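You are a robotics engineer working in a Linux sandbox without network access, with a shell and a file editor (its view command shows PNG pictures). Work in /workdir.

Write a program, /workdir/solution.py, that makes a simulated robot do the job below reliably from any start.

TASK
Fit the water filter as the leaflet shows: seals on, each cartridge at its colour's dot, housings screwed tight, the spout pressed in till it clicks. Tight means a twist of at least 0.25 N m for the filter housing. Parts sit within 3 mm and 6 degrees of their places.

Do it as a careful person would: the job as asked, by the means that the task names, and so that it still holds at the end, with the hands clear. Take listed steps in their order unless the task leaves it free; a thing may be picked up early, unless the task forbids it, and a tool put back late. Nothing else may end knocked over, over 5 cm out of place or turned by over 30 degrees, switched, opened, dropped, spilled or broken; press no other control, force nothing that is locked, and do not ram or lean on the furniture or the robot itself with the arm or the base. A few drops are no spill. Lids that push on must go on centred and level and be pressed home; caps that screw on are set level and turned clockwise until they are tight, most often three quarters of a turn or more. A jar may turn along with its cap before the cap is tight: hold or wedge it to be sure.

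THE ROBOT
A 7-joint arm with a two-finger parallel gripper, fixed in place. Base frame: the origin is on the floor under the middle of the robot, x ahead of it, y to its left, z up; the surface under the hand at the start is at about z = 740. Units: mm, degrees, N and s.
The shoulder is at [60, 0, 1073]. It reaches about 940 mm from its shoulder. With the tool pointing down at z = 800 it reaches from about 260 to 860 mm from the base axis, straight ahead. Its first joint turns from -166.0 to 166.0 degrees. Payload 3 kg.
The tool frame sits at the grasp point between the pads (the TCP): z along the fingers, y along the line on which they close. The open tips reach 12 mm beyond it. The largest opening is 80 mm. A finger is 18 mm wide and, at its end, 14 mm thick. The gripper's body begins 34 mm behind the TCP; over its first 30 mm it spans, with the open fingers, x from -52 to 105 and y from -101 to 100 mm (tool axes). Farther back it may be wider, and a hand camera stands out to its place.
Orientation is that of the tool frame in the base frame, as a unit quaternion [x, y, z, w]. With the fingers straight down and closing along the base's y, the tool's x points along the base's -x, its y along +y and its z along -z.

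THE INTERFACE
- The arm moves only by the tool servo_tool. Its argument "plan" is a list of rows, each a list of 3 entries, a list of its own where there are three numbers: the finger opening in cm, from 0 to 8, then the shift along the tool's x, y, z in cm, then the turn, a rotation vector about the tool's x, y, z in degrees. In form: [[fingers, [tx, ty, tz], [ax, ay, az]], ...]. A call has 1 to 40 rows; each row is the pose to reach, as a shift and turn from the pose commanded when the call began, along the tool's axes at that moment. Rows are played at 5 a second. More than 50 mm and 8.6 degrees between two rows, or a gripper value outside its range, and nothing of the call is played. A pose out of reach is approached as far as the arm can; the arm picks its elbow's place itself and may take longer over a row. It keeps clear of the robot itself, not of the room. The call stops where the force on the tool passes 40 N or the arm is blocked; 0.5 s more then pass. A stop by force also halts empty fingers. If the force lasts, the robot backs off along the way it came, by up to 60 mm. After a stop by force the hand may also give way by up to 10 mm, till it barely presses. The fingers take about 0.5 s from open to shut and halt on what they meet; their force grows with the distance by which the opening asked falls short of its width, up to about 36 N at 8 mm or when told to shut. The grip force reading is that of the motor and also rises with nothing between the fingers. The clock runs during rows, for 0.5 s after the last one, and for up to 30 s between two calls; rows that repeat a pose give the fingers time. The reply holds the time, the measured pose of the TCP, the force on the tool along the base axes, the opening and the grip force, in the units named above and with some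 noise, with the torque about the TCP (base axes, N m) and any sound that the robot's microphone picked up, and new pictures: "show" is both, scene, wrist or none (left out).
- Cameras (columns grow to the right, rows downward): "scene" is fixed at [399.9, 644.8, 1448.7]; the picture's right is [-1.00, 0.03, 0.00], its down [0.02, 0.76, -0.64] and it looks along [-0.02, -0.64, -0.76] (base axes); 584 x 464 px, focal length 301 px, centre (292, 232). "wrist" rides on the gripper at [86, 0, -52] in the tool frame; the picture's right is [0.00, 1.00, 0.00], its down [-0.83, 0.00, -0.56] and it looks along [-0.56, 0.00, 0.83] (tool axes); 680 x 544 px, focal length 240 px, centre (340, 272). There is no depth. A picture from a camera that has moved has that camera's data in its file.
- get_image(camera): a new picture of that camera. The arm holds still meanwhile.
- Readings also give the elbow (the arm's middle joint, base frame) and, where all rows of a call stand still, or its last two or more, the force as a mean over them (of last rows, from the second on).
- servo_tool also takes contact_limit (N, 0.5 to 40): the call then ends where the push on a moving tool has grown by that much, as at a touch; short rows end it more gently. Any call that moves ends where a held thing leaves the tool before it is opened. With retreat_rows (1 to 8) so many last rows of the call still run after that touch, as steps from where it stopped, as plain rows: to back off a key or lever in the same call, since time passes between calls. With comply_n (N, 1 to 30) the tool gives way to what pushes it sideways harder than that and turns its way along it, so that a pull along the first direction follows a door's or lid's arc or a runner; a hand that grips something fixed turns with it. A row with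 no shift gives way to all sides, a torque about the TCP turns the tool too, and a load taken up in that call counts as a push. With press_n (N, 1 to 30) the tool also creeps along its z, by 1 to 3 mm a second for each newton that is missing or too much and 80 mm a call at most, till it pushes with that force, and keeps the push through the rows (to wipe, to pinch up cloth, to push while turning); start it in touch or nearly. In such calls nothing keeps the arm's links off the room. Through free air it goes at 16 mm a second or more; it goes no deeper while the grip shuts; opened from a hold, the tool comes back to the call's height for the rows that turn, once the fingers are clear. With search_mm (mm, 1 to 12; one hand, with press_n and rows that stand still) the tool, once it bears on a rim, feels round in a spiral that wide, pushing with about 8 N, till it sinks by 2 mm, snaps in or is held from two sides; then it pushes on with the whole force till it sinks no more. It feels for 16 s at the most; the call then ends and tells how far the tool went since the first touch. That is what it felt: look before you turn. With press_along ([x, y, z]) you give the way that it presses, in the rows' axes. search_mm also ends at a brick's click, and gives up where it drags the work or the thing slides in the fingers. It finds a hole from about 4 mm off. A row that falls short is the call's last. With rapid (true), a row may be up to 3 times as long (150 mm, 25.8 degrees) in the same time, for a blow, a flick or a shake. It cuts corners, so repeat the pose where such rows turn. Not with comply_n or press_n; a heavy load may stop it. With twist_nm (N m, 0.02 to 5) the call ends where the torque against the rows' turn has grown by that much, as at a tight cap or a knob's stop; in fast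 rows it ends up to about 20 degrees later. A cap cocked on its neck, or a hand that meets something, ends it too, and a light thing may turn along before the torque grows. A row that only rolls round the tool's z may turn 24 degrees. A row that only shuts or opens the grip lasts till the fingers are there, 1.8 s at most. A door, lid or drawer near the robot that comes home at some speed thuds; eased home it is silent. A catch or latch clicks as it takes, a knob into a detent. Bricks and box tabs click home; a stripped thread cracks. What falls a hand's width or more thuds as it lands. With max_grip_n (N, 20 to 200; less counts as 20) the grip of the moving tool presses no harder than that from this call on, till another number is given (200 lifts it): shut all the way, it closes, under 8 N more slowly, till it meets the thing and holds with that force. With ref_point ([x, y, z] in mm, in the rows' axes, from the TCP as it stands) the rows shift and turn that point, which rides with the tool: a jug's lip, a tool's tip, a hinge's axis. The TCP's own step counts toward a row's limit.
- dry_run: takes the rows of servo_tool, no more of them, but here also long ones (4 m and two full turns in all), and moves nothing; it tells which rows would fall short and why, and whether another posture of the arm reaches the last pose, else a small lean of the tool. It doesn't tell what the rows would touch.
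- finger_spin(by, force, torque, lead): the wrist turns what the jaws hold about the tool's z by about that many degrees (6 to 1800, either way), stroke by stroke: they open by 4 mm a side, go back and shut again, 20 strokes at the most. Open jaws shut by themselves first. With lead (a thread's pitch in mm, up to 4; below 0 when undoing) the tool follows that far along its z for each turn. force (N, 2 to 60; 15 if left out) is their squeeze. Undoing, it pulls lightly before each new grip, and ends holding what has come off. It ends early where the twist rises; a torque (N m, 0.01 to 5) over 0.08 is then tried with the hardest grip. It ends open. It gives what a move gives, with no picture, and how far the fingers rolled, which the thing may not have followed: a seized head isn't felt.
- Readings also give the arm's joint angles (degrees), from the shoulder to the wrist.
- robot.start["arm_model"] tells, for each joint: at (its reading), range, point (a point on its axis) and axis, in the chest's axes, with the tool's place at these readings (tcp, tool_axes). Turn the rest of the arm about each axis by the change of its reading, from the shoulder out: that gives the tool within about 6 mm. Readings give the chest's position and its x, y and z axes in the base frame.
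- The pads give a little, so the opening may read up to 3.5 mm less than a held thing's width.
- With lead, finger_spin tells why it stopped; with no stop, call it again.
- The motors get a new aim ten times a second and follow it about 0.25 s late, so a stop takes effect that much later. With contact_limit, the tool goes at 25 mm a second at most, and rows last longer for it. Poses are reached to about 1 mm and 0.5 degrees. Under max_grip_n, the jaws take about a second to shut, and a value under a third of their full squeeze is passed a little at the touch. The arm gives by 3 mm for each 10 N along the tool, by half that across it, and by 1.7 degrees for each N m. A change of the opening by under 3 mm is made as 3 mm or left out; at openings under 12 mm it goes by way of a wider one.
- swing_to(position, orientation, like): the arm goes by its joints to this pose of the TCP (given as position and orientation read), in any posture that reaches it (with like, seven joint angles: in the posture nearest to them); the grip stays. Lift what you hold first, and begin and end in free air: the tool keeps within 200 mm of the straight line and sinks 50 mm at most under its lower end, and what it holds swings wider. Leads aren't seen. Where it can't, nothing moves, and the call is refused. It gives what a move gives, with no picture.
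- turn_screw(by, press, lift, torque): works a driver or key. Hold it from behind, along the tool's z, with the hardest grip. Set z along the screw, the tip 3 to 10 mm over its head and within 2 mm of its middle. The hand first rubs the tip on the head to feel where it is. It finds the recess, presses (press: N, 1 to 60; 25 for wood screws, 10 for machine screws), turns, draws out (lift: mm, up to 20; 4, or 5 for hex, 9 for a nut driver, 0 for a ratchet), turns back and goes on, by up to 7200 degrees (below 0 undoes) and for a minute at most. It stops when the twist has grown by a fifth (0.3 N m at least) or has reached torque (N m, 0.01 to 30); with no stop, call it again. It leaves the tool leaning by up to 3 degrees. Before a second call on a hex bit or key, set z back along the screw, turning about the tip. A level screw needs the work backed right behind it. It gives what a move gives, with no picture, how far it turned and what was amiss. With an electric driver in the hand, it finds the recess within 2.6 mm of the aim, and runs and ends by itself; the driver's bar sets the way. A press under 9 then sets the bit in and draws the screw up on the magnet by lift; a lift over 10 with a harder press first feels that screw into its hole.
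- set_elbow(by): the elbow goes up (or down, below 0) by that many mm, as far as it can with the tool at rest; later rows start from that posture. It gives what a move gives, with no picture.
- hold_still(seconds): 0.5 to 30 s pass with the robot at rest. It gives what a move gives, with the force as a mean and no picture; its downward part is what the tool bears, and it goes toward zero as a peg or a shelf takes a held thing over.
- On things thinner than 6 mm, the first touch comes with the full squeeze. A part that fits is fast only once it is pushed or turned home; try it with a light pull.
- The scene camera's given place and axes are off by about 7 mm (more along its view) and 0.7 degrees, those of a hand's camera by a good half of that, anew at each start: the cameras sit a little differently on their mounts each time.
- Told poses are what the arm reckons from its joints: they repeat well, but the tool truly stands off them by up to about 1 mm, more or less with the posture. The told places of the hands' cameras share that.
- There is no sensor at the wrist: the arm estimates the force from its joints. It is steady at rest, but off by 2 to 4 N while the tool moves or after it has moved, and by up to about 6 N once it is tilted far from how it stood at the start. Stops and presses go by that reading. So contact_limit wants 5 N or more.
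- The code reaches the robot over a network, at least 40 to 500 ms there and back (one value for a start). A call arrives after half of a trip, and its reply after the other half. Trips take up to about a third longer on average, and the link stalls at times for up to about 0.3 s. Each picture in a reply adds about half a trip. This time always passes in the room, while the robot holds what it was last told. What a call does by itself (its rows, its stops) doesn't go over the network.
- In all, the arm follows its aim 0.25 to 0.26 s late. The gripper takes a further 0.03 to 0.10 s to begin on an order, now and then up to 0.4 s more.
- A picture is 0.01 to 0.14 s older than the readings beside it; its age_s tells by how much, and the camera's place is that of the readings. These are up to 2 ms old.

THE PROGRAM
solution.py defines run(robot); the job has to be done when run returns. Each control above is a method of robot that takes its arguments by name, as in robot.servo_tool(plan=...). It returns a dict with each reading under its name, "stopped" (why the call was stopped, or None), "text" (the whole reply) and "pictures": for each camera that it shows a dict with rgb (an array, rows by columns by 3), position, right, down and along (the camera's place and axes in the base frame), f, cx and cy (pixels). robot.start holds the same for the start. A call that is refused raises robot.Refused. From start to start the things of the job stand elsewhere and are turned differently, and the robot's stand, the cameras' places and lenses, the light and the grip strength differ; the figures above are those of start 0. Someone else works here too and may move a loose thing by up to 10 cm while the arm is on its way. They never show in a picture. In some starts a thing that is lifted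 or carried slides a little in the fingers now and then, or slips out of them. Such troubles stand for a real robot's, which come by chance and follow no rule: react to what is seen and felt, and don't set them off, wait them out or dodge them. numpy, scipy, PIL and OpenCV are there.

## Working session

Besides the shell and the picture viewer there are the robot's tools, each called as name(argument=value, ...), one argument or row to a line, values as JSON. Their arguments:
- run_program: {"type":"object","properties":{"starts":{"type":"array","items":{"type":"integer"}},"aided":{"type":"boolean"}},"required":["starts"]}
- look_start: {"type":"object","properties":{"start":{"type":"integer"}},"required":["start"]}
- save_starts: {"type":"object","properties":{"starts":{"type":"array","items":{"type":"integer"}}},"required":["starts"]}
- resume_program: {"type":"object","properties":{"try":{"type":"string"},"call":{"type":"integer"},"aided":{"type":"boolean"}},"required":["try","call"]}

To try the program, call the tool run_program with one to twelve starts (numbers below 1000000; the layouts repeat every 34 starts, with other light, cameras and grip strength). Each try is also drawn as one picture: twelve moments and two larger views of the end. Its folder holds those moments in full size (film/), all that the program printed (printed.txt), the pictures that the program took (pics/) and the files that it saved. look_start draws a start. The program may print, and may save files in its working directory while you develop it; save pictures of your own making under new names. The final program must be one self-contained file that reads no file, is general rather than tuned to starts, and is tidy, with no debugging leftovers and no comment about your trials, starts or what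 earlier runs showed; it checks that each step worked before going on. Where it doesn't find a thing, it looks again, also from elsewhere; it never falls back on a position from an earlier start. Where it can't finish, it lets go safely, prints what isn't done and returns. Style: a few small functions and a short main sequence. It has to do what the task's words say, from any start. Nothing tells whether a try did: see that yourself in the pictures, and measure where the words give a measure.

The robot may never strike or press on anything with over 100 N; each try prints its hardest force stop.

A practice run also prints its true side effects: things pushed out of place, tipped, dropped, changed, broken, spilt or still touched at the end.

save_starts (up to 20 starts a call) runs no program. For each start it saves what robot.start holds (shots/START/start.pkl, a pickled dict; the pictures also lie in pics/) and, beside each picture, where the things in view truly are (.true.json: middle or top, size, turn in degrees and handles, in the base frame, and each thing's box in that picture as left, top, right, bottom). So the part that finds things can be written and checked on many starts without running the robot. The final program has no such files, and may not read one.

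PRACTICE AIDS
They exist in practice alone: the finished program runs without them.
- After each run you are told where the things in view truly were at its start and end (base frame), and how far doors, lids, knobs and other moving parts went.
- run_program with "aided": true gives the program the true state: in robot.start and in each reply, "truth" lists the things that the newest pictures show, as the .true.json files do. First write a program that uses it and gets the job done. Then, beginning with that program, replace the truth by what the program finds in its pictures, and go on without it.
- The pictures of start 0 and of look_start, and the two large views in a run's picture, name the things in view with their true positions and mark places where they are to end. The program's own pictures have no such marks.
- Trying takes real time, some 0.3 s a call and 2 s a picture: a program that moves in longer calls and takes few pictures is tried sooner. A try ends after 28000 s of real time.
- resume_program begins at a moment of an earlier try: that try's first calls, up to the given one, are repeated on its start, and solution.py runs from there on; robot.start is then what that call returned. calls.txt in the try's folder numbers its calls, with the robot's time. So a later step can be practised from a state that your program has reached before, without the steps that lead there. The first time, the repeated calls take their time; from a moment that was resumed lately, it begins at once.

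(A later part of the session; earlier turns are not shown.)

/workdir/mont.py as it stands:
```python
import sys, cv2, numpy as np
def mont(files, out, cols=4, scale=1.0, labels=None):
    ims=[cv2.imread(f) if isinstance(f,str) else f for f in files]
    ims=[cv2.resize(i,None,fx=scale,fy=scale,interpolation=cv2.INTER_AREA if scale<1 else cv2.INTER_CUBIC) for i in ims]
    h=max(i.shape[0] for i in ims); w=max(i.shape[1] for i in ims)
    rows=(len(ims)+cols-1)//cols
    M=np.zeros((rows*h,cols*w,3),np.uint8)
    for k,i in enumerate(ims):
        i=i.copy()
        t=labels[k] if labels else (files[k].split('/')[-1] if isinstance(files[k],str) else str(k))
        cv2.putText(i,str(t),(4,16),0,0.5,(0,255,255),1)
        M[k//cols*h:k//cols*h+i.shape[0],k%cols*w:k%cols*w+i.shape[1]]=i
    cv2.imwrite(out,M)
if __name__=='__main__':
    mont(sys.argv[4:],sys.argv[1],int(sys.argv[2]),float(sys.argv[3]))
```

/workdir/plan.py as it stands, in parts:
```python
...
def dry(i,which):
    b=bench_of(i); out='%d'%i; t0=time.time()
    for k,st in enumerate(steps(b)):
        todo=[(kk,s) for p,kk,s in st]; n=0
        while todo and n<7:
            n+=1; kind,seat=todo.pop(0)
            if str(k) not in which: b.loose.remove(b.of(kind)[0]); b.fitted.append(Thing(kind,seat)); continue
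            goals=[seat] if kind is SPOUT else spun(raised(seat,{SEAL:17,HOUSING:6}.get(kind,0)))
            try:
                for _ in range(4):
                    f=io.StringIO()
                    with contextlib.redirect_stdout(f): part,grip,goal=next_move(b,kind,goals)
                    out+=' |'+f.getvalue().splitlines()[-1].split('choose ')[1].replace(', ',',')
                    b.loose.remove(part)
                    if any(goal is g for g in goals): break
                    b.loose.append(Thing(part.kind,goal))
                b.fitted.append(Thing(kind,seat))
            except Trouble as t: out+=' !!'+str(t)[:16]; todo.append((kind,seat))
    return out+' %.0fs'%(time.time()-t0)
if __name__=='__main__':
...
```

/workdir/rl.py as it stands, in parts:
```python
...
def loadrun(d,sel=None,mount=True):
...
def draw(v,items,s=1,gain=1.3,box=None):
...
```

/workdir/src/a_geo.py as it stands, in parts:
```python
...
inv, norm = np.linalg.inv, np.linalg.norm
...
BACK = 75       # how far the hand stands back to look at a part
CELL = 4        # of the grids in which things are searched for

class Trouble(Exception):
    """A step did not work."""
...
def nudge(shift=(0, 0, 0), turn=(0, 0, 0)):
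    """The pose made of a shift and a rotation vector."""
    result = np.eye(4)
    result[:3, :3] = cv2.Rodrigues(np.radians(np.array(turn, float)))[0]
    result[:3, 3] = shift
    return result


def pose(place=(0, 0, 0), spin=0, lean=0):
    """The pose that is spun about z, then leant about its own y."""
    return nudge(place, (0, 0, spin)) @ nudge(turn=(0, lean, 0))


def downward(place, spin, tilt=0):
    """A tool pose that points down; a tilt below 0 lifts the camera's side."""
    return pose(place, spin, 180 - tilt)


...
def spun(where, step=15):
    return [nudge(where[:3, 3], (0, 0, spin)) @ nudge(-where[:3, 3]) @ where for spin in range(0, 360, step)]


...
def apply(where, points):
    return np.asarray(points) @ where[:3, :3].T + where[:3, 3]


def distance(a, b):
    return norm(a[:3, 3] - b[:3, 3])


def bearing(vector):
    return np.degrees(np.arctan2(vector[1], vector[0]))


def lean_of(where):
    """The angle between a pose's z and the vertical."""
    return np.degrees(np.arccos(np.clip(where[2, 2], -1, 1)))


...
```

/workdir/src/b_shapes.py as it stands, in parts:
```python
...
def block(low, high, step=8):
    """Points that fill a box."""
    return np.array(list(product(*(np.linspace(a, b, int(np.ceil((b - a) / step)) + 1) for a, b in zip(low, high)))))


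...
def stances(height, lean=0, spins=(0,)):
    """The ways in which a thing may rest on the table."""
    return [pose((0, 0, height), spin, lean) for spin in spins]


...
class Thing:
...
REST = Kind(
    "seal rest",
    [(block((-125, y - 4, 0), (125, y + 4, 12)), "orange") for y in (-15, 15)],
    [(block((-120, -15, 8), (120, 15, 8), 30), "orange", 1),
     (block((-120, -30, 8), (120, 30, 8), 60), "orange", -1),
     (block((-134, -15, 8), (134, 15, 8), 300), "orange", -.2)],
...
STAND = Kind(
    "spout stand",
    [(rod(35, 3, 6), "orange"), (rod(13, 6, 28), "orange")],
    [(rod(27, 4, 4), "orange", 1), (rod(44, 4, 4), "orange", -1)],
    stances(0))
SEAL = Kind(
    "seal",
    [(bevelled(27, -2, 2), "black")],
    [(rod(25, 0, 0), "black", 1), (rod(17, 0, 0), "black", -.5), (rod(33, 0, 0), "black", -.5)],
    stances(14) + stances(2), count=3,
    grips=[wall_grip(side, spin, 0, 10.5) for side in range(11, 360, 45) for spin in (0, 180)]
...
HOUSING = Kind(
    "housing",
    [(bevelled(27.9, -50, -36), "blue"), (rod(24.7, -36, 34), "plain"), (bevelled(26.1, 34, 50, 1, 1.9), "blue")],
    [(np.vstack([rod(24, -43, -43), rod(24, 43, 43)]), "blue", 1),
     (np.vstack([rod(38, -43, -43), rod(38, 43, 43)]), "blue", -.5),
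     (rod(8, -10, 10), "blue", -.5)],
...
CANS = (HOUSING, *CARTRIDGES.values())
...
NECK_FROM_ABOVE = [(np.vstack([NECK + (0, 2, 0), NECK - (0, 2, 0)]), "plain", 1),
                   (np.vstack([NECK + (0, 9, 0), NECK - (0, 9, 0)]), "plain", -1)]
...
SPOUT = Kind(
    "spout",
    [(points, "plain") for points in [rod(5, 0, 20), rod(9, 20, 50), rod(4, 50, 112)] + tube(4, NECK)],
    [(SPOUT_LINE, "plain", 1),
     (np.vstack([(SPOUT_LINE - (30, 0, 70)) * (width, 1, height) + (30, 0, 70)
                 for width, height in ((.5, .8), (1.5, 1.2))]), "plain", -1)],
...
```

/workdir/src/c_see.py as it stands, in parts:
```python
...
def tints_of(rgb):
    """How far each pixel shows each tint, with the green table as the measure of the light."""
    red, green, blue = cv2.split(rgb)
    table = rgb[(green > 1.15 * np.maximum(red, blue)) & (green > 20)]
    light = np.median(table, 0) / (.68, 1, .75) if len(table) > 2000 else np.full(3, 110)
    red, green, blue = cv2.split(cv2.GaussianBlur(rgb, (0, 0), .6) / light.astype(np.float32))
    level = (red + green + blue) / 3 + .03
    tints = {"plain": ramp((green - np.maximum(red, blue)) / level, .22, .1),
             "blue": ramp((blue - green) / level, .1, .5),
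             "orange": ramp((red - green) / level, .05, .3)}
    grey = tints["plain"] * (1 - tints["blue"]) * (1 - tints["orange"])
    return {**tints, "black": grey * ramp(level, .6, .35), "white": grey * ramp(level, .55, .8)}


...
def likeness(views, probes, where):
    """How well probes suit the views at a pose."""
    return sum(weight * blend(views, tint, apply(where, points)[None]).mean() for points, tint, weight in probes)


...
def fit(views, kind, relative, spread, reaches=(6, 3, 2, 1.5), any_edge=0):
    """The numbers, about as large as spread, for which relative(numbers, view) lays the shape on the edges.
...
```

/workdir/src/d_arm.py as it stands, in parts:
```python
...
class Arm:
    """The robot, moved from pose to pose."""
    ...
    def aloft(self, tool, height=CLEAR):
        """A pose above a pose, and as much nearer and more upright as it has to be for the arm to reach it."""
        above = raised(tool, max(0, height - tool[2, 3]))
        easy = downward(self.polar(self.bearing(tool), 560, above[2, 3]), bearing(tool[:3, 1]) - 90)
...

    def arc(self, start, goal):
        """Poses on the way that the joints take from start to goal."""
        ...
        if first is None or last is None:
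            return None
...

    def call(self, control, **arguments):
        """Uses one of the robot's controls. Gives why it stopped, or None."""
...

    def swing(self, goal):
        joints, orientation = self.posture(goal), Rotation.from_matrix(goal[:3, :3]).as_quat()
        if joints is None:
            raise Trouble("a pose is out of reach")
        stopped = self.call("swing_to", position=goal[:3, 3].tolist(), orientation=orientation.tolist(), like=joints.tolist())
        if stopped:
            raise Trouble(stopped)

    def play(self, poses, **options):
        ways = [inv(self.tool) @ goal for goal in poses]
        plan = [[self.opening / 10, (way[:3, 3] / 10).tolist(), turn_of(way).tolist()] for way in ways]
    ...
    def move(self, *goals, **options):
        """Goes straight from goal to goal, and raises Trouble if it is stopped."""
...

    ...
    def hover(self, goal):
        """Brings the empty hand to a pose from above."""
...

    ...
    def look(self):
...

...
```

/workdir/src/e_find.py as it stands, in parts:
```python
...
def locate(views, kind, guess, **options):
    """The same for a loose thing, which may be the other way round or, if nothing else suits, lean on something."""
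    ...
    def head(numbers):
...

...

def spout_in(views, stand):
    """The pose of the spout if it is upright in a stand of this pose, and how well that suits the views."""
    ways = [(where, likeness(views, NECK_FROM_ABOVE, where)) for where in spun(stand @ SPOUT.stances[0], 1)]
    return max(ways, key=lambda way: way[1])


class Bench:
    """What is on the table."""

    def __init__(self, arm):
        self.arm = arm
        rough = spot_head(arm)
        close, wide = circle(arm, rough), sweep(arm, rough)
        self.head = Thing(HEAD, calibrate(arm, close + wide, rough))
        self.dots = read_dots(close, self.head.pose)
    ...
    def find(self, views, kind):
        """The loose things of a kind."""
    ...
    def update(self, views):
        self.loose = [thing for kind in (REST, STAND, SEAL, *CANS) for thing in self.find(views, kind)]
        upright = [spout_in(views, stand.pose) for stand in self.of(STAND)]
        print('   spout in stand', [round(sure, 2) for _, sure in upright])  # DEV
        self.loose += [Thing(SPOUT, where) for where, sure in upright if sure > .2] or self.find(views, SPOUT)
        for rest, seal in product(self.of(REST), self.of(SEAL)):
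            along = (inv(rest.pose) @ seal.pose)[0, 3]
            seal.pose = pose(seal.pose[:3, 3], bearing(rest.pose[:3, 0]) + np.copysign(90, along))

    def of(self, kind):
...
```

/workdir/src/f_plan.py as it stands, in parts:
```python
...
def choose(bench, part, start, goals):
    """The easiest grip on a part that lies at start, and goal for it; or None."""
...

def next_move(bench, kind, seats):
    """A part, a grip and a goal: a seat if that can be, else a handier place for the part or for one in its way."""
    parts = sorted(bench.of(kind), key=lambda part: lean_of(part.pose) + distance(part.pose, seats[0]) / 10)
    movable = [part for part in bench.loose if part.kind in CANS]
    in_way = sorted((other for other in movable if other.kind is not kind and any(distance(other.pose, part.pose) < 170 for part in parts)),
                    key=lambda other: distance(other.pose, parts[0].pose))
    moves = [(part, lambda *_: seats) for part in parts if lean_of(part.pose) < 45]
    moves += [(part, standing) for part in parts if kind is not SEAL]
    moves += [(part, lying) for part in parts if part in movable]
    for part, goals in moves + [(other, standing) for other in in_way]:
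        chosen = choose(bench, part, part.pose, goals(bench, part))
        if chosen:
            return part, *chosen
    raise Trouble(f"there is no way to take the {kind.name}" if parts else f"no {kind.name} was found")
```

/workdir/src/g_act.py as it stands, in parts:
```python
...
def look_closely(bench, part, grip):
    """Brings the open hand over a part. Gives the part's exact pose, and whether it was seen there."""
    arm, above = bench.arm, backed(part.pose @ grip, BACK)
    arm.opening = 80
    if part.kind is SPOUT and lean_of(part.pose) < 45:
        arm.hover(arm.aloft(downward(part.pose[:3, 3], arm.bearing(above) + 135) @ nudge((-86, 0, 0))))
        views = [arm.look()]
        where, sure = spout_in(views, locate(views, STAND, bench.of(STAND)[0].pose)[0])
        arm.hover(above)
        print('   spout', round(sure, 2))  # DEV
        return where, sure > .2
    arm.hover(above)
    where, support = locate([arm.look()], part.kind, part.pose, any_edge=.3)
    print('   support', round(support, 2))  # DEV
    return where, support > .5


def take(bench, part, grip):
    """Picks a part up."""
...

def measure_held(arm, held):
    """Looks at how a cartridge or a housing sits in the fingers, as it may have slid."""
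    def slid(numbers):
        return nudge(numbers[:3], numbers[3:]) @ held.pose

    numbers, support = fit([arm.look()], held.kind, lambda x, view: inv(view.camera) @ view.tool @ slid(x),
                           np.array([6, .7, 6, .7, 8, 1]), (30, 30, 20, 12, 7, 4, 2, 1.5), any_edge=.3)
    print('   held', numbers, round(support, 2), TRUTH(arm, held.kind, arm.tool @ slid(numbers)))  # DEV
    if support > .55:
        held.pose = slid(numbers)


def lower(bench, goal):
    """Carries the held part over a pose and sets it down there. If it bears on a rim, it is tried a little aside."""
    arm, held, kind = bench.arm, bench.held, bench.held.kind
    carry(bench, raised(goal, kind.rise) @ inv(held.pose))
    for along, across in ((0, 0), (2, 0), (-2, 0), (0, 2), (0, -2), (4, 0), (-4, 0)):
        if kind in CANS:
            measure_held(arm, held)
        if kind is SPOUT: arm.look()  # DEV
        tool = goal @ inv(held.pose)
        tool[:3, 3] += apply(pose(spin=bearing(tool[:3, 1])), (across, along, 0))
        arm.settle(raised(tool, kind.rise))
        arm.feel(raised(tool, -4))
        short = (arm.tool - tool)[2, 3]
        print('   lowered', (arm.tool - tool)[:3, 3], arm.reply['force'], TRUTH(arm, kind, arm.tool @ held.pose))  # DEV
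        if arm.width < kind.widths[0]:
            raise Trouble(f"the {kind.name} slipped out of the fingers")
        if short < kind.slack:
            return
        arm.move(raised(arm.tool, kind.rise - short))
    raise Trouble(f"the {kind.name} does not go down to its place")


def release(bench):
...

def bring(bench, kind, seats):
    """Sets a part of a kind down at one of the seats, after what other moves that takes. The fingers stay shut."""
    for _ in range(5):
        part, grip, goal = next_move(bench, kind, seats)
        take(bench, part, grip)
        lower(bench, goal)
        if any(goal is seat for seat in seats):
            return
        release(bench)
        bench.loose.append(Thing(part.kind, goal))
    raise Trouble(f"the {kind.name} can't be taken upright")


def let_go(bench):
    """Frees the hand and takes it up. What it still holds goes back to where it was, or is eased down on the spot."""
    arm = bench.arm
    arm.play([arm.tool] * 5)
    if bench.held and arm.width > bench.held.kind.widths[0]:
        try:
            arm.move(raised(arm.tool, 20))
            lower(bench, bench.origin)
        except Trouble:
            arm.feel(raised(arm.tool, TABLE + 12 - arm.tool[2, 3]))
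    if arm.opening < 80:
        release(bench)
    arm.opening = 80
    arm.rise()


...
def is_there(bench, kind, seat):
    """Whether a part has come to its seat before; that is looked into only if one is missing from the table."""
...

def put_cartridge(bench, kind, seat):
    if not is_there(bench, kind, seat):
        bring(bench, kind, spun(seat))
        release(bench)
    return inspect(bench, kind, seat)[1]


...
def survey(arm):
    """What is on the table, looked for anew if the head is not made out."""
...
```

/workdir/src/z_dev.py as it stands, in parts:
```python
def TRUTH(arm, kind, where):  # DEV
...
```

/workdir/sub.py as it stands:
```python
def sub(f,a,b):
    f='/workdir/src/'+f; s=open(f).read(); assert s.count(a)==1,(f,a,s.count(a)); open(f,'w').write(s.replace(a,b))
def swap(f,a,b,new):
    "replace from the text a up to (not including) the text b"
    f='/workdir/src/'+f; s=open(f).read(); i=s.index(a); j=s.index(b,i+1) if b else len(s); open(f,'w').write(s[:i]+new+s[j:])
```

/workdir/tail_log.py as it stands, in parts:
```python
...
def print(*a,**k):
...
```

```bash
cd /workdir && cat x_survey.py | head -20; python - <<'E'
from sub import *
swap('e_find.py','def spout_in(','class Bench','''def look_into(arm, stand):
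    """Looks straight down on the stand. Gives the pose of a spout that is upright in it, and whether there is one."""
    camera = downward(apply(stand.pose, (0, 0, 300)), arm.bearing(stand.pose) + 180, -18)
    arm.hover(arm.aloft(camera @ nudge(-CAMERA)))
    views = [arm.look()]
    stand.pose = locate(views, STAND, stand.pose)[0]
    where = max(spun(stand.pose @ SPOUT.stances[0], 1), key=lambda way: likeness(views, NECK_FROM_ABOVE, way))
    print('   spout in stand', round(likeness(views, NECK_FROM_ABOVE, where), 2), TRUTH(arm, SPOUT, where))  # DEV
    return where, likeness(views, NECK_FROM_ABOVE, where) > .3


''')
swap('e_find.py','        upright = [spout_in','        for rest, seal in','''        upright = [look_into(self.arm, stand) for stand in self.of(STAND)]
        self.loose += [Thing(SPOUT, where) for where, seen in upright if seen] or self.find(views, SPOUT)
''')
sub('a_geo.py','''CELL = 4 ''','''CAMERA = np.array([86, 0, -52])     # the wrist camera's place in the tool's frame
CELL = 4 ''')
swap('g_act.py','''        arm.hover(arm.aloft(downward(part.pose[:3, 3], arm.bearing(above) + 135)''','''    arm.hover(above)
    where, support''','''        found = look_into(arm, bench.of(STAND)[0])
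        arm.hover(above)
        return found
''')
swap('g_act.py','def measure_held(','def lower(','''def measure_held(arm, held):
    """Looks at how a cartridge or a housing sits in the fingers. A slide is believed only if it suits clearly better."""
    def slid(numbers):
        return nudge(numbers[:3], numbers[3:]) @ held.pose

    def attempt(play, *reaches):
        return fit(views, held.kind, lambda x, view: inv(view.camera) @ view.tool @ slid(x),
                   np.array([play, .7, play, .7, play, 1]), (*reaches, 4, 2, 1.5), any_edge=.3)

    views = [arm.look()]
    near = attempt(1)
    far = max(attempt(6, 12, 7), attempt(6, 30, 30, 20, 12, 7), key=lambda found: found[1])
    numbers, support = far if far[1] > max(.55, near[1] + .1) else near
    print('   held', numbers, round(near[1], 2), round(far[1], 2), TRUTH(arm, held.kind, arm.tool @ slid(numbers)))  # DEV
    held.pose = slid(numbers)


''')
swap('d_arm.py','''        stopped = self.call("swing_to"''','''        if stopped:
            raise Trouble(stopped)

    def play''','''        try:
            stopped = self.call("swing_to", position=goal[:3, 3].tolist(), orientation=orientation.tolist(), like=joints.tolist())
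        except Trouble:
            way = self.arc(self.tool, goal)
            stopped = self.move(*way) if way else "there is no way to a pose"
''')
swap('f_plan.py','def next_move(',None,'''def next_move(bench, kind, seats=()):
    """A part, a grip and a goal: a seat if that can be, else a handier place for the part or for one in its way.

    Without seats, only parts that aren't upright are meant.
    """
    parts = [part for part in bench.of(kind) if seats or lean_of(part.pose) > 45]
    parts.sort(key=lambda part: lean_of(part.pose) + distance(part.pose, (seats or [bench.head.pose])[0]) / 10)
    movable = [part for part in bench.loose if part.kind in CANS]
    in_way = sorted((other for other in movable if other not in parts and any(distance(other.pose, part.pose) < 170 for part in parts)),
                    key=lambda other: distance(other.pose, parts[0].pose))
    moves = [(part, lambda *_: seats) for part in parts if lean_of(part.pose) < 45]
    moves += [(part, standing) for part in parts if kind is not SEAL]
    moves += [(part, lying) for part in parts if part in movable]
    for part, goals in moves + [(other, standing) for other in in_way]:
        chosen = choose(bench, part, part.pose, goals(bench, part))
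        if chosen:
            return part, *chosen
    raise Trouble(f"there is no way to take the {kind.name}" if parts else f"no {kind.name} was found")


''')
swap('g_act.py','def bring(','def let_go(','''def bring(bench, kind, seats=()):
    """Sets a part of a kind down at one of the seats, after what other moves that takes. The fingers stay shut.

    Without seats, it stands all parts of the kind upright.
    """
    for _ in range(10):
        if not seats and all(lean_of(part.pose) < 45 for part in bench.of(kind)):
            return
        part, grip, goal = next_move(bench, kind, seats)
        take(bench, part, grip)
        lower(bench, goal)
        if any(goal is seat for seat in seats):
            return
        release(bench)
        bench.loose.append(Thing(part.kind, goal))
    raise Trouble(f"the {kind.name} can't be taken upright")


''')
sub('g_act.py','''def put_cartridge(bench, kind, seat):
    if not is_there(bench, kind, seat):
''','''def put_cartridge(bench, kind, seat):
    """Sets a cartridge on its pin. The housings are stood up first, as fitted parts would leave no room for that."""
    if all(thing.kind is SEAL for thing in bench.fitted):
        bring(bench, HOUSING)
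    if not is_there(bench, kind, seat):
''')
E
cat > plan_patch.py <<'E'
s=open('plan.py').read()
s=s.replace("""        todo=[(kk,s) for p,kk,s in st]; n=0
""","""        todo=[(kk,s) for p,kk,s in st]; n=0
        try:
            while k==1 and '1' in which and any(lean_of(p.pose)>45 for p in b.of(HOUSING)) and len(out)<400:
                f=io.StringIO()
                with contextlib.redirect_stdout(f): part,grip,goal=next_move(b,HOUSING)
                out+=' |'+f.getvalue().splitlines()[-1].split('choose ')[1]
                b.loose.remove(part); b.loose.append(Thing(part.kind,goal))
        except Trouble as t: out+=' !!'+str(t)[:16]
""")
s=s.replace("return out+' %.0fs'","import re; out=re.sub(r' \\d+/\\d+/\\d+ \\d+/\\d+/\\d+','',out)\n    return out+' %.0fs'")
open('plan.py','w').write(s)
E
python plan_patch.py; rm plan_patch.py
cat > x_survey2.py <<'E'

def experiment(robot):
    arm = Arm(robot)
    b = survey(arm)
    _STATE.update(head=b.head.pose, mount=arm.mount)
    T = {}
    for e in _LOG:
        for t in e.get('truth') or []: T[(t['name'], tuple(np.round(np.array(t['centre']) / 10)))] = t
    arm.reply = dict(arm.reply, truth=list(T.values()))
    bad = []
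    for p in b.loose:
        s = TRUTH(arm, p.kind, p.pose); print('   ', p.kind.name, s)
        if p.kind in (STAND, REST): continue
        if not s or norm([float(x) for x in s[2:s.index(']')].split()]) > 4: bad.append(p.kind.name + s)
    print('found', len(b.loose), b.dots[0][0] + b.dots[1][0], bad, [TRUTH(arm, SPOUT, p.pose) for p in b.of(SPOUT)])
E
./build.sh x_survey2.py; export OMP_NUM_THREADS=1 OPENBLAS_NUM_THREADS=1; (timeout 3000 python plan.py 123 > plan12.txt 2>&1 &) ; sleep 1
```

```text
def experiment(robot):
    arm=Arm(robot)
    head,views=calibrate(arm,spot_head(arm))
    views+=survey(arm,head)
    _STATE.update(head=head,mount=arm.mount)
```

run_program(
  starts=[38,64,46,51,52,56,57,58,59,60,61,62],
  aided=true,
)

```text
start 38: the program ran to its end; ended at 64 s after 31 calls; force stops 0; side effects: none; picture: runs/022_start38/film.png
truly, at the start (base frame, mm): black seal middle [513.0, -541.0, 754.0], turned -128.0 degrees; white cartridge middle [622.0, -276.0, 775.0], turned 60.0 degrees; black seal middle [464.0, -604.0, 754.0], turned -128.0 degrees; black cartridge middle [583.0, -447.0, 775.0], turned 50.0 degrees; black seal middle [415.0, -668.0, 754.0], turned -128.0 degrees; orange cartridge middle [389.0, -280.0, 775.0], turned 104.0 degrees; filter housing middle [116.0, -595.0, 767.0], turned -50.0 degrees; filter housing middle [118.0, -768.0, 767.0], turned -34.0 degrees; filter housing middle [205.0, -745.0, 790.0], turned -135.0 degrees; spout middle [307.0, -766.0, 818.0], turned -57.0 degrees
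truly, at the end (base frame, mm): black seal middle [513.0, -541.0, 754.0], turned -128.0 degrees; white cartridge middle [622.0, -276.0, 775.0], turned 60.0 degrees; black seal middle [464.0, -604.0, 754.0], turned -128.0 degrees; black cartridge middle [583.0, -447.0, 775.0], turned 50.0 degrees; black seal middle [415.0, -668.0, 754.0], turned -128.0 degrees; orange cartridge middle [389.0, -280.0, 775.0], turned 104.0 degrees; filter housing middle [116.0, -595.0, 767.0], turned -50.0 degrees; filter housing middle [118.0, -768.0, 767.0], turned -34.0 degrees; filter housing middle [205.0, -745.0, 790.0], turned -135.0 degrees; spout middle [307.0, -766.0, 818.0], turned -57.0 degrees; spout stand middle [332.0, -750.0, 754.0], turned -147.0 degrees; seal rest middle [464.0, -604.0, 746.0], turned -128.0 degrees; leaflet middle [551.0, -758.0, 873.0], turned -137.0 degrees
found 12 wb [] ['T[ 0.4 -0.8  0.4] tilt 1/1 yaw 1.3']

start 64: the program ran to its end; ended at 77 s after 29 calls; force stops 0; side effects: none; picture: runs/022_start64/film.png
truly, at the start (base frame, mm): black seal middle [39.0, 803.0, 754.0], turned -9.0 degrees; white cartridge middle [-119.0, 635.0, 775.0], turned 90.0 degrees; black seal middle [118.0, 792.0, 754.0], turned -9.0 degrees; black cartridge middle [-51.0, 750.0, 775.0], turned 124.0 degrees; black seal middle [197.0, 780.0, 754.0], turned -9.0 degrees; orange cartridge middle [32.0, 598.0, 775.0], turned -26.0 degrees; filter housing middle [376.0, 446.0, 767.0], turned 94.0 degrees; filter housing middle [488.0, 618.0, 767.0], turned 116.0 degrees; filter housing middle [468.0, 735.0, 790.0], turned 9.0 degrees; spout middle [354.0, 793.0, 818.0], turned 88.0 degrees
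truly, at the end (base frame, mm): black seal middle [39.0, 803.0, 754.0], turned -9.0 degrees; white cartridge middle [-119.0, 635.0, 775.0], turned 90.0 degrees; black seal middle [118.0, 792.0, 754.0], turned -9.0 degrees; black cartridge middle [-51.0, 750.0, 775.0], turned 124.0 degrees; black seal middle [197.0, 780.0, 754.0], turned -9.0 degrees; orange cartridge middle [32.0, 598.0, 775.0], turned -26.0 degrees; filter housing middle [376.0, 446.0, 767.0], turned 94.0 degrees; filter housing middle [488.0, 618.0, 767.0], turned 116.0 degrees; filter housing middle [468.0, 735.0, 790.0], turned 9.0 degrees; spout middle [354.0, 793.0, 818.0], turned 88.0 degrees; spout stand middle [324.0, 793.0, 754.0], turned -2.0 degrees; seal rest middle [118.0, 792.0, 746.0], turned -9.0 degrees; leaflet middle [148.0, 977.0, 873.0], turned 1.0 degrees
found 12 wb [] ['T[0.9 1.  0.4] tilt 1/1 yaw 0.8']

start 46: the program ran to its end; ended at 61 s after 29 calls; force stops 0; side effects: none; picture: runs/022_start46/film.png
truly, at the start (base frame, mm): black seal middle [760.0, 366.0, 754.0], turned -90.0 degrees; white cartridge middle [541.0, 451.0, 775.0], turned -14.0 degrees; black seal middle [760.0, 286.0, 754.0], turned -90.0 degrees; black cartridge middle [660.0, 387.0, 775.0], turned -112.0 degrees; black seal middle [761.0, 206.0, 754.0], turned -90.0 degrees; orange cartridge middle [469.0, 280.0, 775.0], turned -77.0 degrees; filter housing middle [462.0, 110.0, 767.0], turned -15.0 degrees; filter housing middle [584.0, -212.0, 767.0], turned 171.0 degrees; filter housing middle [707.0, -93.0, 767.0], turned 90.0 degrees; spout middle [723.0, 9.0, 818.0], turned -13.0 degrees; seal rest middle [760.0, 286.0, 746.0], turned -90.0 degrees
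truly, at the end (base frame, mm): black seal middle [760.0, 366.0, 754.0], turned -90.0 degrees; white cartridge middle [541.0, 451.0, 775.0], turned -14.0 degrees; black seal middle [760.0, 286.0, 754.0], turned -90.0 degrees; black cartridge middle [660.0, 387.0, 775.0], turned -112.0 degrees; black seal middle [761.0, 206.0, 754.0], turned -90.0 degrees; orange cartridge middle [469.0, 280.0, 775.0], turned -77.0 degrees; filter housing middle [462.0, 110.0, 767.0], turned -15.0 degrees; filter housing middle [584.0, -212.0, 767.0], turned 171.0 degrees; filter housing middle [707.0, -93.0, 767.0], turned 90.0 degrees; spout middle [723.0, 9.0, 818.0], turned -13.0 degrees; spout stand middle [729.0, 38.0, 754.0], turned -103.0 degrees; leaflet middle [918.0, 37.0, 873.0], turned -87.0 degrees; seal rest middle [760.0, 286.0, 746.0], turned -90.0 degrees
found 11 wb [] []

start 51: the program ran to its end; ended at 73 s after 29 calls; force stops 0; side effects: none; picture: runs/022_start51/film.png
truly, at the start (base frame, mm): black seal middle [808.0, 278.0, 754.0], turned -89.0 degrees; white cartridge middle [772.0, 405.0, 775.0], turned 21.0 degrees; black seal middle [810.0, 198.0, 754.0], turned -89.0 degrees; black cartridge middle [740.0, 289.0, 775.0], turned 127.0 degrees; black seal middle [811.0, 118.0, 754.0], turned -89.0 degrees; orange cartridge middle [608.0, 427.0, 775.0], turned -134.0 degrees; filter housing middle [620.0, -105.0, 767.0], turned 40.0 degrees; filter housing middle [720.0, -264.0, 767.0], turned 47.0 degrees; filter housing middle [762.0, -132.0, 767.0], turned 0.0 degrees; spout middle [805.0, -37.0, 818.0], turned 2.0 degrees; seal rest middle [810.0, 198.0, 746.0], turned -89.0 degrees
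truly, at the end (base frame, mm): black seal middle [808.0, 278.0, 754.0], turned -89.0 degrees; white cartridge middle [772.0, 405.0, 775.0], turned 21.0 degrees; black seal middle [810.0, 198.0, 754.0], turned -89.0 degrees; black cartridge middle [740.0, 289.0, 775.0], turned 127.0 degrees; black seal middle [811.0, 118.0, 754.0], turned -89.0 degrees; orange cartridge middle [608.0, 427.0, 775.0], turned -134.0 degrees; filter housing middle [620.0, -105.0, 767.0], turned 40.0 degrees; filter housing middle [720.0, -264.0, 767.0], turned 47.0 degrees; filter housing middle [762.0, -132.0, 767.0], turned 0.0 degrees; spout middle [805.0, -37.0, 818.0], turned 2.0 degrees; spout stand middle [804.0, -7.0, 754.0], turned -88.0 degrees; leaflet middle [969.0, 116.0, 873.0], turned -91.0 degrees; seal rest middle [810.0, 198.0, 746.0], turned -89.0 degrees
found 12 wb [] ['T[ 0.8 -0.7  0.4] tilt 1/1 yaw 0.9']

start 52: the program ran to its end; ended at 65 s after 29 calls; force stops 0; side effects: none; picture: runs/022_start52/film.png
truly, at the start (base frame, mm): black seal middle [762.0, 192.0, 754.0], turned -92.0 degrees; white cartridge middle [538.0, 271.0, 775.0], turned -99.0 degrees; black seal middle [759.0, 112.0, 754.0], turned -92.0 degrees; black cartridge middle [692.0, 235.0, 775.0], turned -75.0 degrees; black seal middle [755.0, 32.0, 754.0], turned -92.0 degrees; orange cartridge middle [623.0, 291.0, 775.0], turned 71.0 degrees; filter housing middle [505.0, -134.0, 767.0], turned -164.0 degrees; filter housing middle [629.0, -321.0, 767.0], turned -93.0 degrees; filter housing middle [675.0, -185.0, 767.0], turned -48.0 degrees; spout middle [760.0, -109.0, 818.0], turned 0.0 degrees
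truly, at the end (base frame, mm): black seal middle [762.0, 192.0, 754.0], turned -92.0 degrees; white cartridge middle [538.0, 271.0, 775.0], turned -99.0 degrees; black seal middle [759.0, 112.0, 754.0], turned -92.0 degrees; black cartridge middle [692.0, 235.0, 775.0], turned -75.0 degrees; black seal middle [755.0, 32.0, 754.0], turned -92.0 degrees; orange cartridge middle [623.0, 291.0, 775.0], turned 71.0 degrees; filter housing middle [505.0, -134.0, 767.0], turned -164.0 degrees; filter housing middle [629.0, -321.0, 767.0], turned -93.0 degrees; filter housing middle [675.0, -185.0, 767.0], turned -48.0 degrees; spout middle [760.0, -109.0, 818.0], turned 0.0 degrees; spout stand middle [760.0, -80.0, 754.0], turned -90.0 degrees; seal rest middle [759.0, 112.0, 746.0], turned -92.0 degrees; leaflet middle [914.0, 105.0, 873.0], turned -90.0 degrees
found 12 wb [] ['T[1.  0.1 0.4] tilt 1/1 yaw 1.1']

start 56: the program ran to its end; ended at 60 s after 29 calls; force stops 0; side effects: none; picture: runs/022_start56/film.png
truly, at the start (base frame, mm): black seal middle [772.0, 336.0, 754.0], turned -96.0 degrees; white cartridge middle [647.0, 481.0, 775.0], turned 127.0 degrees; black seal middle [764.0, 257.0, 754.0], turned -96.0 degrees; black cartridge middle [564.0, 379.0, 775.0], turned 173.0 degrees; black seal middle [756.0, 177.0, 754.0], turned -96.0 degrees; orange cartridge middle [461.0, 322.0, 775.0], turned 82.0 degrees; filter housing middle [417.0, 56.0, 767.0], turned 116.0 degrees; filter housing middle [597.0, -256.0, 767.0], turned 46.0 degrees; filter housing middle [752.0, -133.0, 767.0], turned -150.0 degrees; spout middle [734.0, 8.0, 818.0], turned 5.0 degrees
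truly, at the end (base frame, mm): black seal middle [772.0, 336.0, 754.0], turned -96.0 degrees; white cartridge middle [647.0, 481.0, 775.0], turned 127.0 degrees; black seal middle [764.0, 257.0, 754.0], turned -96.0 degrees; black cartridge middle [564.0, 379.0, 775.0], turned 173.0 degrees; black seal middle [756.0, 177.0, 754.0], turned -96.0 degrees; orange cartridge middle [461.0, 322.0, 775.0], turned 82.0 degrees; filter housing middle [417.0, 56.0, 767.0], turned 116.0 degrees; filter housing middle [597.0, -256.0, 767.0], turned 46.0 degrees; filter housing middle [752.0, -133.0, 767.0], turned -150.0 degrees; spout middle [734.0, 8.0, 818.0], turned 5.0 degrees; spout stand middle [732.0, 37.0, 754.0], turned -85.0 degrees; seal rest middle [764.0, 257.0, 746.0], turned -96.0 degrees; leaflet middle [918.0, 209.0, 873.0], turned -90.0 degrees
found 12 wb [] ['T[ 0.1 -0.9  0.4] tilt 1/1 yaw 0.5']

start 57: the program ran to its end; ended at 73 s after 31 calls; force stops 0; side effects: none; picture: runs/022_start57/film.png
truly, at the start (base frame, mm): black seal middle [772.0, 404.0, 754.0], turned -90.0 degrees; white cartridge middle [567.0, 522.0, 775.0], turned 126.0 degrees; black seal middle [772.0, 324.0, 754.0], turned -90.0 degrees; black cartridge middle [710.0, 550.0, 775.0], turned 161.0 degrees; black seal middle [772.0, 244.0, 754.0], turned -90.0 degrees; orange cartridge middle [427.0, 431.0, 775.0], turned -47.0 degrees; filter housing middle [463.0, 21.0, 767.0], turned -143.0 degrees; filter housing middle [682.0, -143.0, 767.0], turned -16.0 degrees; filter housing middle [692.0, 2.0, 767.0], turned -84.0 degrees; spout middle [758.0, 104.0, 818.0], turned 0.0 degrees
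truly, at the end (base frame, mm): black seal middle [772.0, 404.0, 754.0], turned -90.0 degrees; white cartridge middle [567.0, 522.0, 775.0], turned 126.0 degrees; black seal middle [772.0, 324.0, 754.0], turned -90.0 degrees; black cartridge middle [710.0, 550.0, 775.0], turned 161.0 degrees; black seal middle [772.0, 244.0, 754.0], turned -90.0 degrees; orange cartridge middle [427.0, 431.0, 775.0], turned -47.0 degrees; filter housing middle [463.0, 21.0, 767.0], turned -143.0 degrees; filter housing middle [682.0, -143.0, 767.0], turned -16.0 degrees; filter housing middle [692.0, 2.0, 767.0], turned -84.0 degrees; spout middle [758.0, 104.0, 818.0], turned 0.0 degrees; spout stand middle [758.0, 134.0, 754.0], turned -90.0 degrees; seal rest middle [772.0, 324.0, 746.0], turned -90.0 degrees; leaflet middle [920.0, 295.0, 873.0], turned -93.0 degrees
found 12 wb [] ['T[ 0.2 -0.9  0.4] tilt 1/1 yaw -0.2']

start 58: the program ran to its end; ended at 66 s after 29 calls; force stops 0; side effects: none; picture: runs/022_start58/film.png
truly, at the start (base frame, mm): black seal middle [709.0, 384.0, 754.0], turned -78.0 degrees; white cartridge middle [486.0, 460.0, 775.0], turned 81.0 degrees; black seal middle [726.0, 306.0, 754.0], turned -78.0 degrees; black cartridge middle [646.0, 478.0, 775.0], turned -94.0 degrees; black seal middle [742.0, 228.0, 754.0], turned -78.0 degrees; orange cartridge middle [564.0, 373.0, 775.0], turned 49.0 degrees; filter housing middle [484.0, -94.0, 767.0], turned 87.0 degrees; filter housing middle [675.0, -247.0, 767.0], turned -99.0 degrees; filter housing middle [675.0, -39.0, 767.0], turned 5.0 degrees; spout middle [767.0, -34.0, 818.0], turned -9.0 degrees; seal rest middle [726.0, 306.0, 746.0], turned -78.0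 degrees
truly, at the end (base frame, mm): black seal middle [709.0, 384.0, 754.0], turned -78.0 degrees; white cartridge middle [486.0, 460.0, 775.0], turned 81.0 degrees; black seal middle [726.0, 306.0, 754.0], turned -78.0 degrees; black cartridge middle [646.0, 478.0, 775.0], turned -94.0 degrees; black seal middle [742.0, 228.0, 754.0], turned -78.0 degrees; orange cartridge middle [564.0, 373.0, 775.0], turned 49.0 degrees; filter housing middle [484.0, -94.0, 767.0], turned 87.0 degrees; filter housing middle [675.0, -247.0, 767.0], turned -99.0 degrees; filter housing middle [675.0, -39.0, 767.0], turned 5.0 degrees; spout middle [767.0, -34.0, 818.0], turned -9.0 degrees; spout stand middle [772.0, -4.0, 754.0], turned -99.0 degrees; leaflet middle [928.0, 227.0, 873.0], turned -91.0 degrees; seal rest middle [726.0, 306.0, 746.0], turned -78.0 degrees
found 12 wb [] ['T[ 0.1 -1.1  0.4] tilt 1/1 yaw 0.8']

start 59: the program ran to its end; ended at 64 s after 29 calls; force stops 0; side effects: none; picture: runs/022_start59/film.png
truly, at the start (base frame, mm): black seal middle [759.0, 465.0, 754.0], turned -91.0 degrees; white cartridge middle [391.0, 495.0, 775.0], turned -100.0 degrees; black seal middle [757.0, 385.0, 754.0], turned -91.0 degrees; black cartridge middle [686.0, 524.0, 775.0], turned 52.0 degrees; black seal middle [755.0, 305.0, 754.0], turned -91.0 degrees; orange cartridge middle [536.0, 540.0, 775.0], turned 96.0 degrees; filter housing middle [498.0, 114.0, 767.0], turned -23.0 degrees; filter housing middle [625.0, 40.0, 767.0], turned 165.0 degrees; filter housing middle [754.0, -18.0, 767.0], turned 80.0 degrees; spout middle [733.0, 131.0, 818.0], turned -24.0 degrees
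truly, at the end (base frame, mm): black seal middle [759.0, 465.0, 754.0], turned -91.0 degrees; white cartridge middle [391.0, 495.0, 775.0], turned -100.0 degrees; black seal middle [757.0, 385.0, 754.0], turned -91.0 degrees; black cartridge middle [686.0, 524.0, 775.0], turned 52.0 degrees; black seal middle [755.0, 305.0, 754.0], turned -91.0 degrees; orange cartridge middle [536.0, 540.0, 775.0], turned 96.0 degrees; filter housing middle [498.0, 114.0, 767.0], turned -23.0 degrees; filter housing middle [625.0, 40.0, 767.0], turned 165.0 degrees; filter housing middle [754.0, -18.0, 767.0], turned 80.0 degrees; spout middle [733.0, 131.0, 818.0], turned -24.0 degrees; spout stand middle [746.0, 158.0, 754.0], turned -114.0 degrees; leaflet middle [922.0, 236.0, 873.0], turned -89.0 degrees; seal rest middle [757.0, 385.0, 746.0], turned -91.0 degrees
found 12 wb [] ['T[-0.3 -0.4  0.4] tilt 1/1 yaw -1.2']

start 60: the program ran to its end; ended at 67 s after 31 calls; force stops 0; side effects: none; picture: runs/022_start60/film.png
truly, at the start (base frame, mm): black seal middle [767.0, 449.0, 754.0], turned -95.0 degrees; white cartridge middle [522.0, 716.0, 775.0], turned 136.0 degrees; black seal middle [761.0, 369.0, 754.0], turned -95.0 degrees; black cartridge middle [751.0, 540.0, 775.0], turned -47.0 degrees; black seal middle [754.0, 290.0, 754.0], turned -95.0 degrees; orange cartridge middle [515.0, 513.0, 775.0], turned 102.0 degrees; filter housing middle [433.0, 145.0, 767.0], turned 178.0 degrees; filter housing middle [687.0, -30.0, 767.0], turned -55.0 degrees; filter housing middle [660.0, 77.0, 790.0], turned -60.0 degrees; spout middle [732.0, 153.0, 818.0], turned 1.0 degrees
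truly, at the end (base frame, mm): black seal middle [767.0, 449.0, 754.0], turned -95.0 degrees; white cartridge middle [522.0, 716.0, 775.0], turned 136.0 degrees; black seal middle [761.0, 369.0, 754.0], turned -95.0 degrees; black cartridge middle [751.0, 540.0, 775.0], turned -47.0 degrees; black seal middle [754.0, 290.0, 754.0], turned -95.0 degrees; orange cartridge middle [515.0, 513.0, 775.0], turned 102.0 degrees; filter housing middle [433.0, 145.0, 767.0], turned 178.0 degrees; filter housing middle [687.0, -30.0, 767.0], turned -55.0 degrees; filter housing middle [660.0, 77.0, 790.0], turned -60.0 degrees; spout middle [732.0, 153.0, 818.0], turned 1.0 degrees; spout stand middle [732.0, 183.0, 754.0], turned -89.0 degrees; leaflet middle [914.0, 270.0, 873.0], turned -89.0 degrees; seal rest middle [761.0, 369.0, 746.0], turned -95.0 degrees
found 12 wb [] ['T[0.2 0.2 0.4] tilt 1/1 yaw -0.0']

start 61: the program ran to its end; ended at 71 s after 29 calls; force stops 0; side effects: none; picture: runs/022_start61/film.png
truly, at the start (base frame, mm): black seal middle [767.0, 391.0, 754.0], turned -99.0 degrees; white cartridge middle [507.0, 515.0, 775.0], turned -152.0 degrees; black seal middle [754.0, 312.0, 754.0], turned -99.0 degrees; black cartridge middle [688.0, 518.0, 775.0], turned -49.0 degrees; black seal middle [741.0, 233.0, 754.0], turned -99.0 degrees; orange cartridge middle [536.0, 369.0, 775.0], turned -146.0 degrees; filter housing middle [401.0, 197.0, 767.0], turned 45.0 degrees; filter housing middle [538.0, -46.0, 790.0], turned -59.0 degrees; filter housing middle [628.0, 6.0, 767.0], turned 97.0 degrees; spout middle [760.0, 74.0, 818.0], turned 1.0 degrees; seal rest middle [754.0, 312.0, 746.0], turned -99.0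 degrees; spout stand middle [759.0, 103.0, 754.0], turned -89.0 degrees
truly, at the end (base frame, mm): black seal middle [767.0, 391.0, 754.0], turned -99.0 degrees; white cartridge middle [507.0, 515.0, 775.0], turned -152.0 degrees; black seal middle [754.0, 312.0, 754.0], turned -99.0 degrees; black cartridge middle [688.0, 518.0, 775.0], turned -49.0 degrees; black seal middle [741.0, 233.0, 754.0], turned -99.0 degrees; orange cartridge middle [536.0, 369.0, 775.0], turned -146.0 degrees; filter housing middle [401.0, 197.0, 767.0], turned 45.0 degrees; filter housing middle [538.0, -46.0, 790.0], turned -59.0 degrees; filter housing middle [628.0, 6.0, 767.0], turned 97.0 degrees; spout middle [760.0, 74.0, 818.0], turned 1.0 degrees; spout stand middle [759.0, 103.0, 754.0], turned -89.0 degrees; leaflet middle [923.0, 261.0, 873.0], turned -92.0 degrees; seal rest middle [754.0, 312.0, 746.0], turned -99.0 degrees
found 12 wb [] ['T[0.1 1.1 0.4] tilt 1/1 yaw -1.2']

start 62: the program ran to its end; ended at 64 s after 31 calls; force stops 0; side effects: none; picture: runs/022_start62/film.png
truly, at the start (base frame, mm): black seal middle [739.0, 364.0, 754.0], turned -80.0 degrees; white cartridge middle [441.0, 347.0, 775.0], turned 100.0 degrees; black seal middle [753.0, 286.0, 754.0], turned -80.0 degrees; black cartridge middle [680.0, 475.0, 775.0], turned -82.0 degrees; black seal middle [767.0, 207.0, 754.0], turned -80.0 degrees; orange cartridge middle [545.0, 247.0, 775.0], turned 159.0 degrees; filter housing middle [536.0, 37.0, 767.0], turned -74.0 degrees; filter housing middle [752.0, -201.0, 767.0], turned 104.0 degrees; filter housing middle [659.0, -131.0, 790.0], turned -77.0 degrees; spout middle [758.0, 6.0, 818.0],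 turned 26.0 degrees
truly, at the end (base frame, mm): black seal middle [739.0, 364.0, 754.0], turned -80.0 degrees; white cartridge middle [441.0, 347.0, 775.0], turned 100.0 degrees; black seal middle [753.0, 286.0, 754.0], turned -80.0 degrees; black cartridge middle [680.0, 475.0, 775.0], turned -82.0 degrees; black seal middle [767.0, 207.0, 754.0], turned -80.0 degrees; orange cartridge middle [545.0, 247.0, 775.0], turned 159.0 degrees; filter housing middle [536.0, 37.0, 767.0], turned -74.0 degrees; filter housing middle [752.0, -201.0, 767.0], turned 104.0 degrees; filter housing middle [659.0, -131.0, 790.0], turned -77.0 degrees; spout middle [758.0, 6.0, 818.0], turned 26.0 degrees; spout stand middle [745.0, 33.0, 754.0], turned -64.0 degrees; leaflet middle [924.0, 155.0, 873.0], turned -88.0 degrees; seal rest middle [753.0, 286.0, 746.0], turned -80.0 degrees
found 12 wb [] ['T[-0.8 -0.9  0.4] tilt 1/1 yaw 0.7']
```

```bash
cd /workdir && grep -h "spout in stand" runs/022*/dbg.txt | cut -c1-80; cat plan12.txt | cut -c1-200; cat > t47.py <<'E'
from rl import *
ims=[]
for d in sorted(glob.glob('runs/022*')):
    L,V=loadrun(d,lambda k,n,N:k==N-1); ims.append(draw(V[0],[],1,1.2,(190,20,490,330)))
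cv2.imwrite('v/a.png',np.vstack([np.hstack(ims[:6]),np.hstack(ims[6:])]))
E
export OMP_NUM_THREADS=1 OPENBLAS_NUM_THREADS=1; timeout 550 python t47.py
```

```text
   spout in stand 0.61 T[ 0.4 -0.8  0.4] tilt 1/1 yaw 1.3
   spout in stand 0.26 T[-4.3  1.   0.4] tilt 1/1 yaw -10.5
   spout in stand 0.58 T[ 0.8 -0.7  0.4] tilt 1/1 yaw 0.9
   spout in stand 0.63 T[1.  0.1 0.4] tilt 1/1 yaw 1.1
   spout in stand 0.57 T[ 0.1 -0.9  0.4] tilt 1/1 yaw 0.5
   spout in stand 0.61 T[ 0.2 -0.9  0.4] tilt 1/1 yaw -0.2
   spout in stand 0.56 T[ 0.1 -1.1  0.4] tilt 1/1 yaw 0.8
   spout in stand 0.58 T[-0.3 -0.4  0.4] tilt 1/1 yaw -1.2
   spout in stand 0.63 T[0.2 0.2 0.4] tilt 1/1 yaw -0.0
   spout in stand 0.59 T[0.1 1.1 0.4] tilt 1/1 yaw -1.2
   spout in stand 0.58 T[-0.8 -0.9  0.4] tilt 1/1 yaw 0.7
   spout in stand 0.63 T[0.9 1.  0.4] tilt 1/1 yaw 0.8
0 |hou 86 |hou 56 |hou 12 |hou 54 |whi 0 |bla 0 |ora 0 |hou 0 |hou 0 |hou 0 |spo 7 13s
1 |hou 75 |hou 57 |hou 7 |hou 58 |whi 0 |bla 0 |ora 0 |hou 0 |hou 0 |hou 0 |spo 7 12s
2 |hou 105 |hou 5 |hou 55 |whi 8 |bla 37 |ora 1 |hou 0 |hou 0 |hou 0 |spo 6 17s
3 |hou 5 |hou 96 |hou 42 |hou 52 |hou 7 |hou 57 |whi 0 |bla 21 |ora 0 |hou 0 |hou 0 |hou 0 |spo 7 73s
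4 |hou 3 |hou 54 |hou 3 |hou 57 |whi 0 |bla 0 |ora 0 |hou 0 |hou 1 |hou 1 |spo 26 75s
5 |hou 71 |hou 4 |hou 76 |hou 5 |hou 57 |whi 0 |bla 0 |ora 0 |hou 0 |hou 0 |hou 0 |spo 6 45s
6 |hou 5 |hou 54 |hou 3 |hou 55 |whi 0 |bla 0 |ora 3 |hou 0 |hou 0 |hou 0 |spo 7 25s
```

View /workdir/v/a.png

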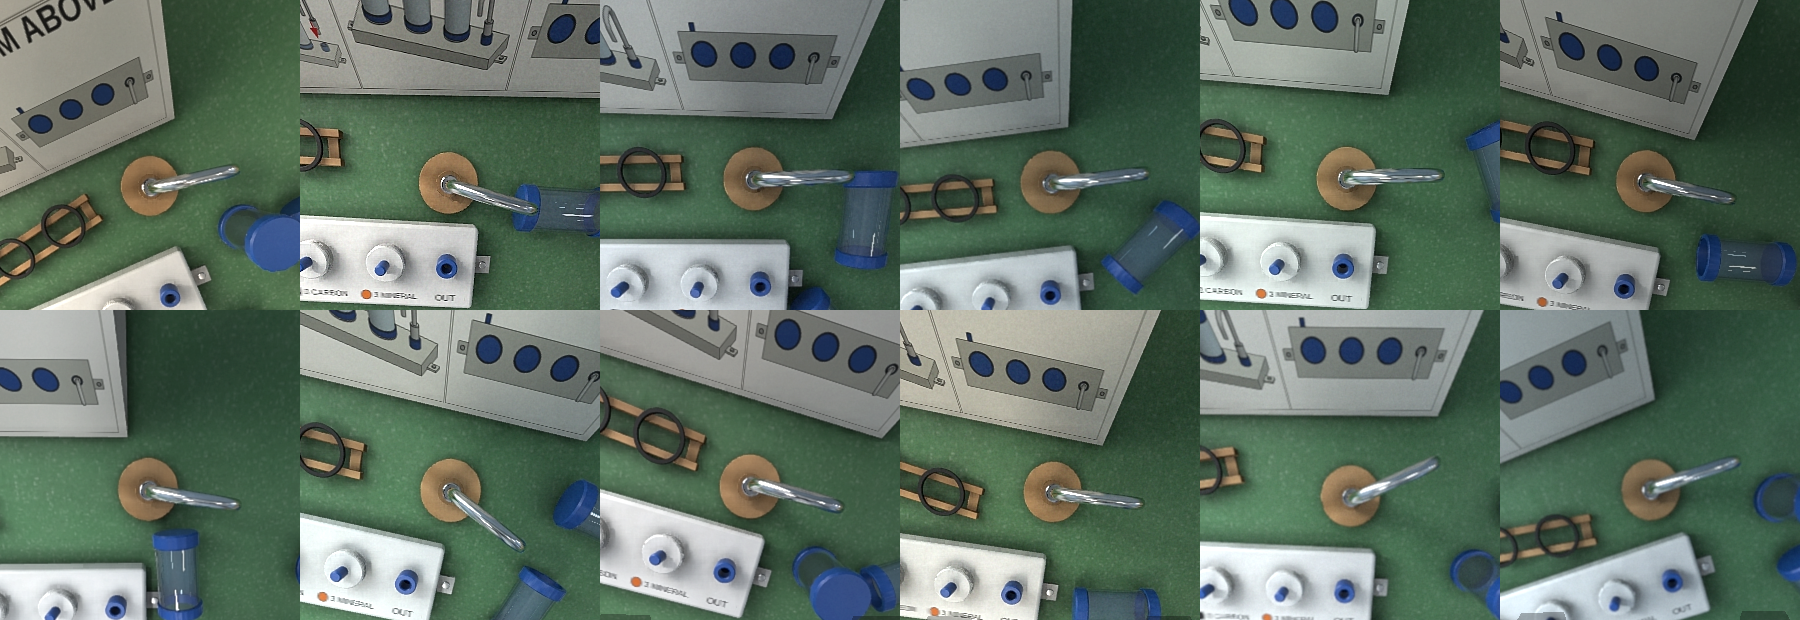

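```bash
cd /workdir && python - <<'E'
from sub import *
sub('c_see.py','return {**tints, "black"','return {**tints, "grey": grey, "black"')
E
cat > t48.py <<'E'
from rl import *
for d in sorted(glob.glob('runs/022*')):
    L,V=loadrun(d,lambda k,n,N:k==N-1); v=V[0]
    st=[t for t in v.truth if 'stand' in t['name']][0]; sp=[t for t in v.truth if t['name']=='spout'][0]
    w=locate(V,STAND,pose((*st['centre'][:2],740)))[0]; o=''
    for tint,off in (('plain',9),('grey',9),('grey',7)):
        P=[(block((12,-2,135),(56,2,135),4),tint,1),(np.vstack([block((12,y,135),(56,y,135),4) for y in (-off,off)]),tint,-1)]
        S=np.array([likeness(V,P,x) for x in spun(w@SPOUT.stances[0],1)]); k=S.argmax()
        far=np.abs((np.arange(360)-k+180)%360-180)>30
        o+=' | %.2f other %.2f yaw %.1f'%(S[k],S[far].max(),(sp['yaw']-90-bearing(spun(w@SPOUT.stances[0],1)[k][:3,0])+180)%360-180)
    print(d[-7:],o)
E
export OMP_NUM_THREADS=1 OPENBLAS_NUM_THREADS=1; timeout 550 python t48.py
```

```text
start38  | 0.86 other 0.41 yaw 1.1 | 0.89 other 0.31 yaw 1.1 | 0.86 other 0.33 yaw 1.1
start46  | 0.51 other 0.25 yaw -3.4 | 0.83 other 0.21 yaw -0.4 | 0.87 other 0.20 yaw -1.4
start51  | 0.82 other 0.29 yaw 1.5 | 0.79 other 0.17 yaw -0.5 | 0.86 other 0.18 yaw -1.5
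start52  | 0.85 other 0.43 yaw 1.0 | 0.86 other 0.33 yaw 1.0 | 0.88 other 0.30 yaw 1.0
start56  | 0.83 other 0.31 yaw 0.0 | 0.86 other 0.26 yaw 0.0 | 0.84 other 0.17 yaw -1.0
start57  | 0.83 other 0.45 yaw -0.0 | 0.87 other 0.28 yaw -0.0 | 0.82 other 0.25 yaw -0.0
start58  | 0.83 other 0.40 yaw -0.1 | 0.87 other 0.31 yaw -1.1 | 0.84 other 0.34 yaw -1.1
start59  | 0.84 other 0.20 yaw -1.0 | 0.86 other 0.18 yaw -1.0 | 0.88 other 0.19 yaw -1.0
start60  | 0.85 other 0.52 yaw 1.6 | 0.86 other 0.35 yaw 1.6 | 0.84 other 0.32 yaw 1.6
start61  | 0.80 other 0.27 yaw -1.0 | 0.81 other 0.25 yaw -2.0 | 0.83 other 0.25 yaw -2.0
start62  | 0.85 other 0.22 yaw 0.9 | 0.89 other 0.16 yaw 0.9 | 0.88 other 0.17 yaw 0.9
start64  | 0.85 other 0.29 yaw 1.0 | 0.89 other 0.23 yaw 1.0 | 0.88 other 0.17 yaw 1.0
```

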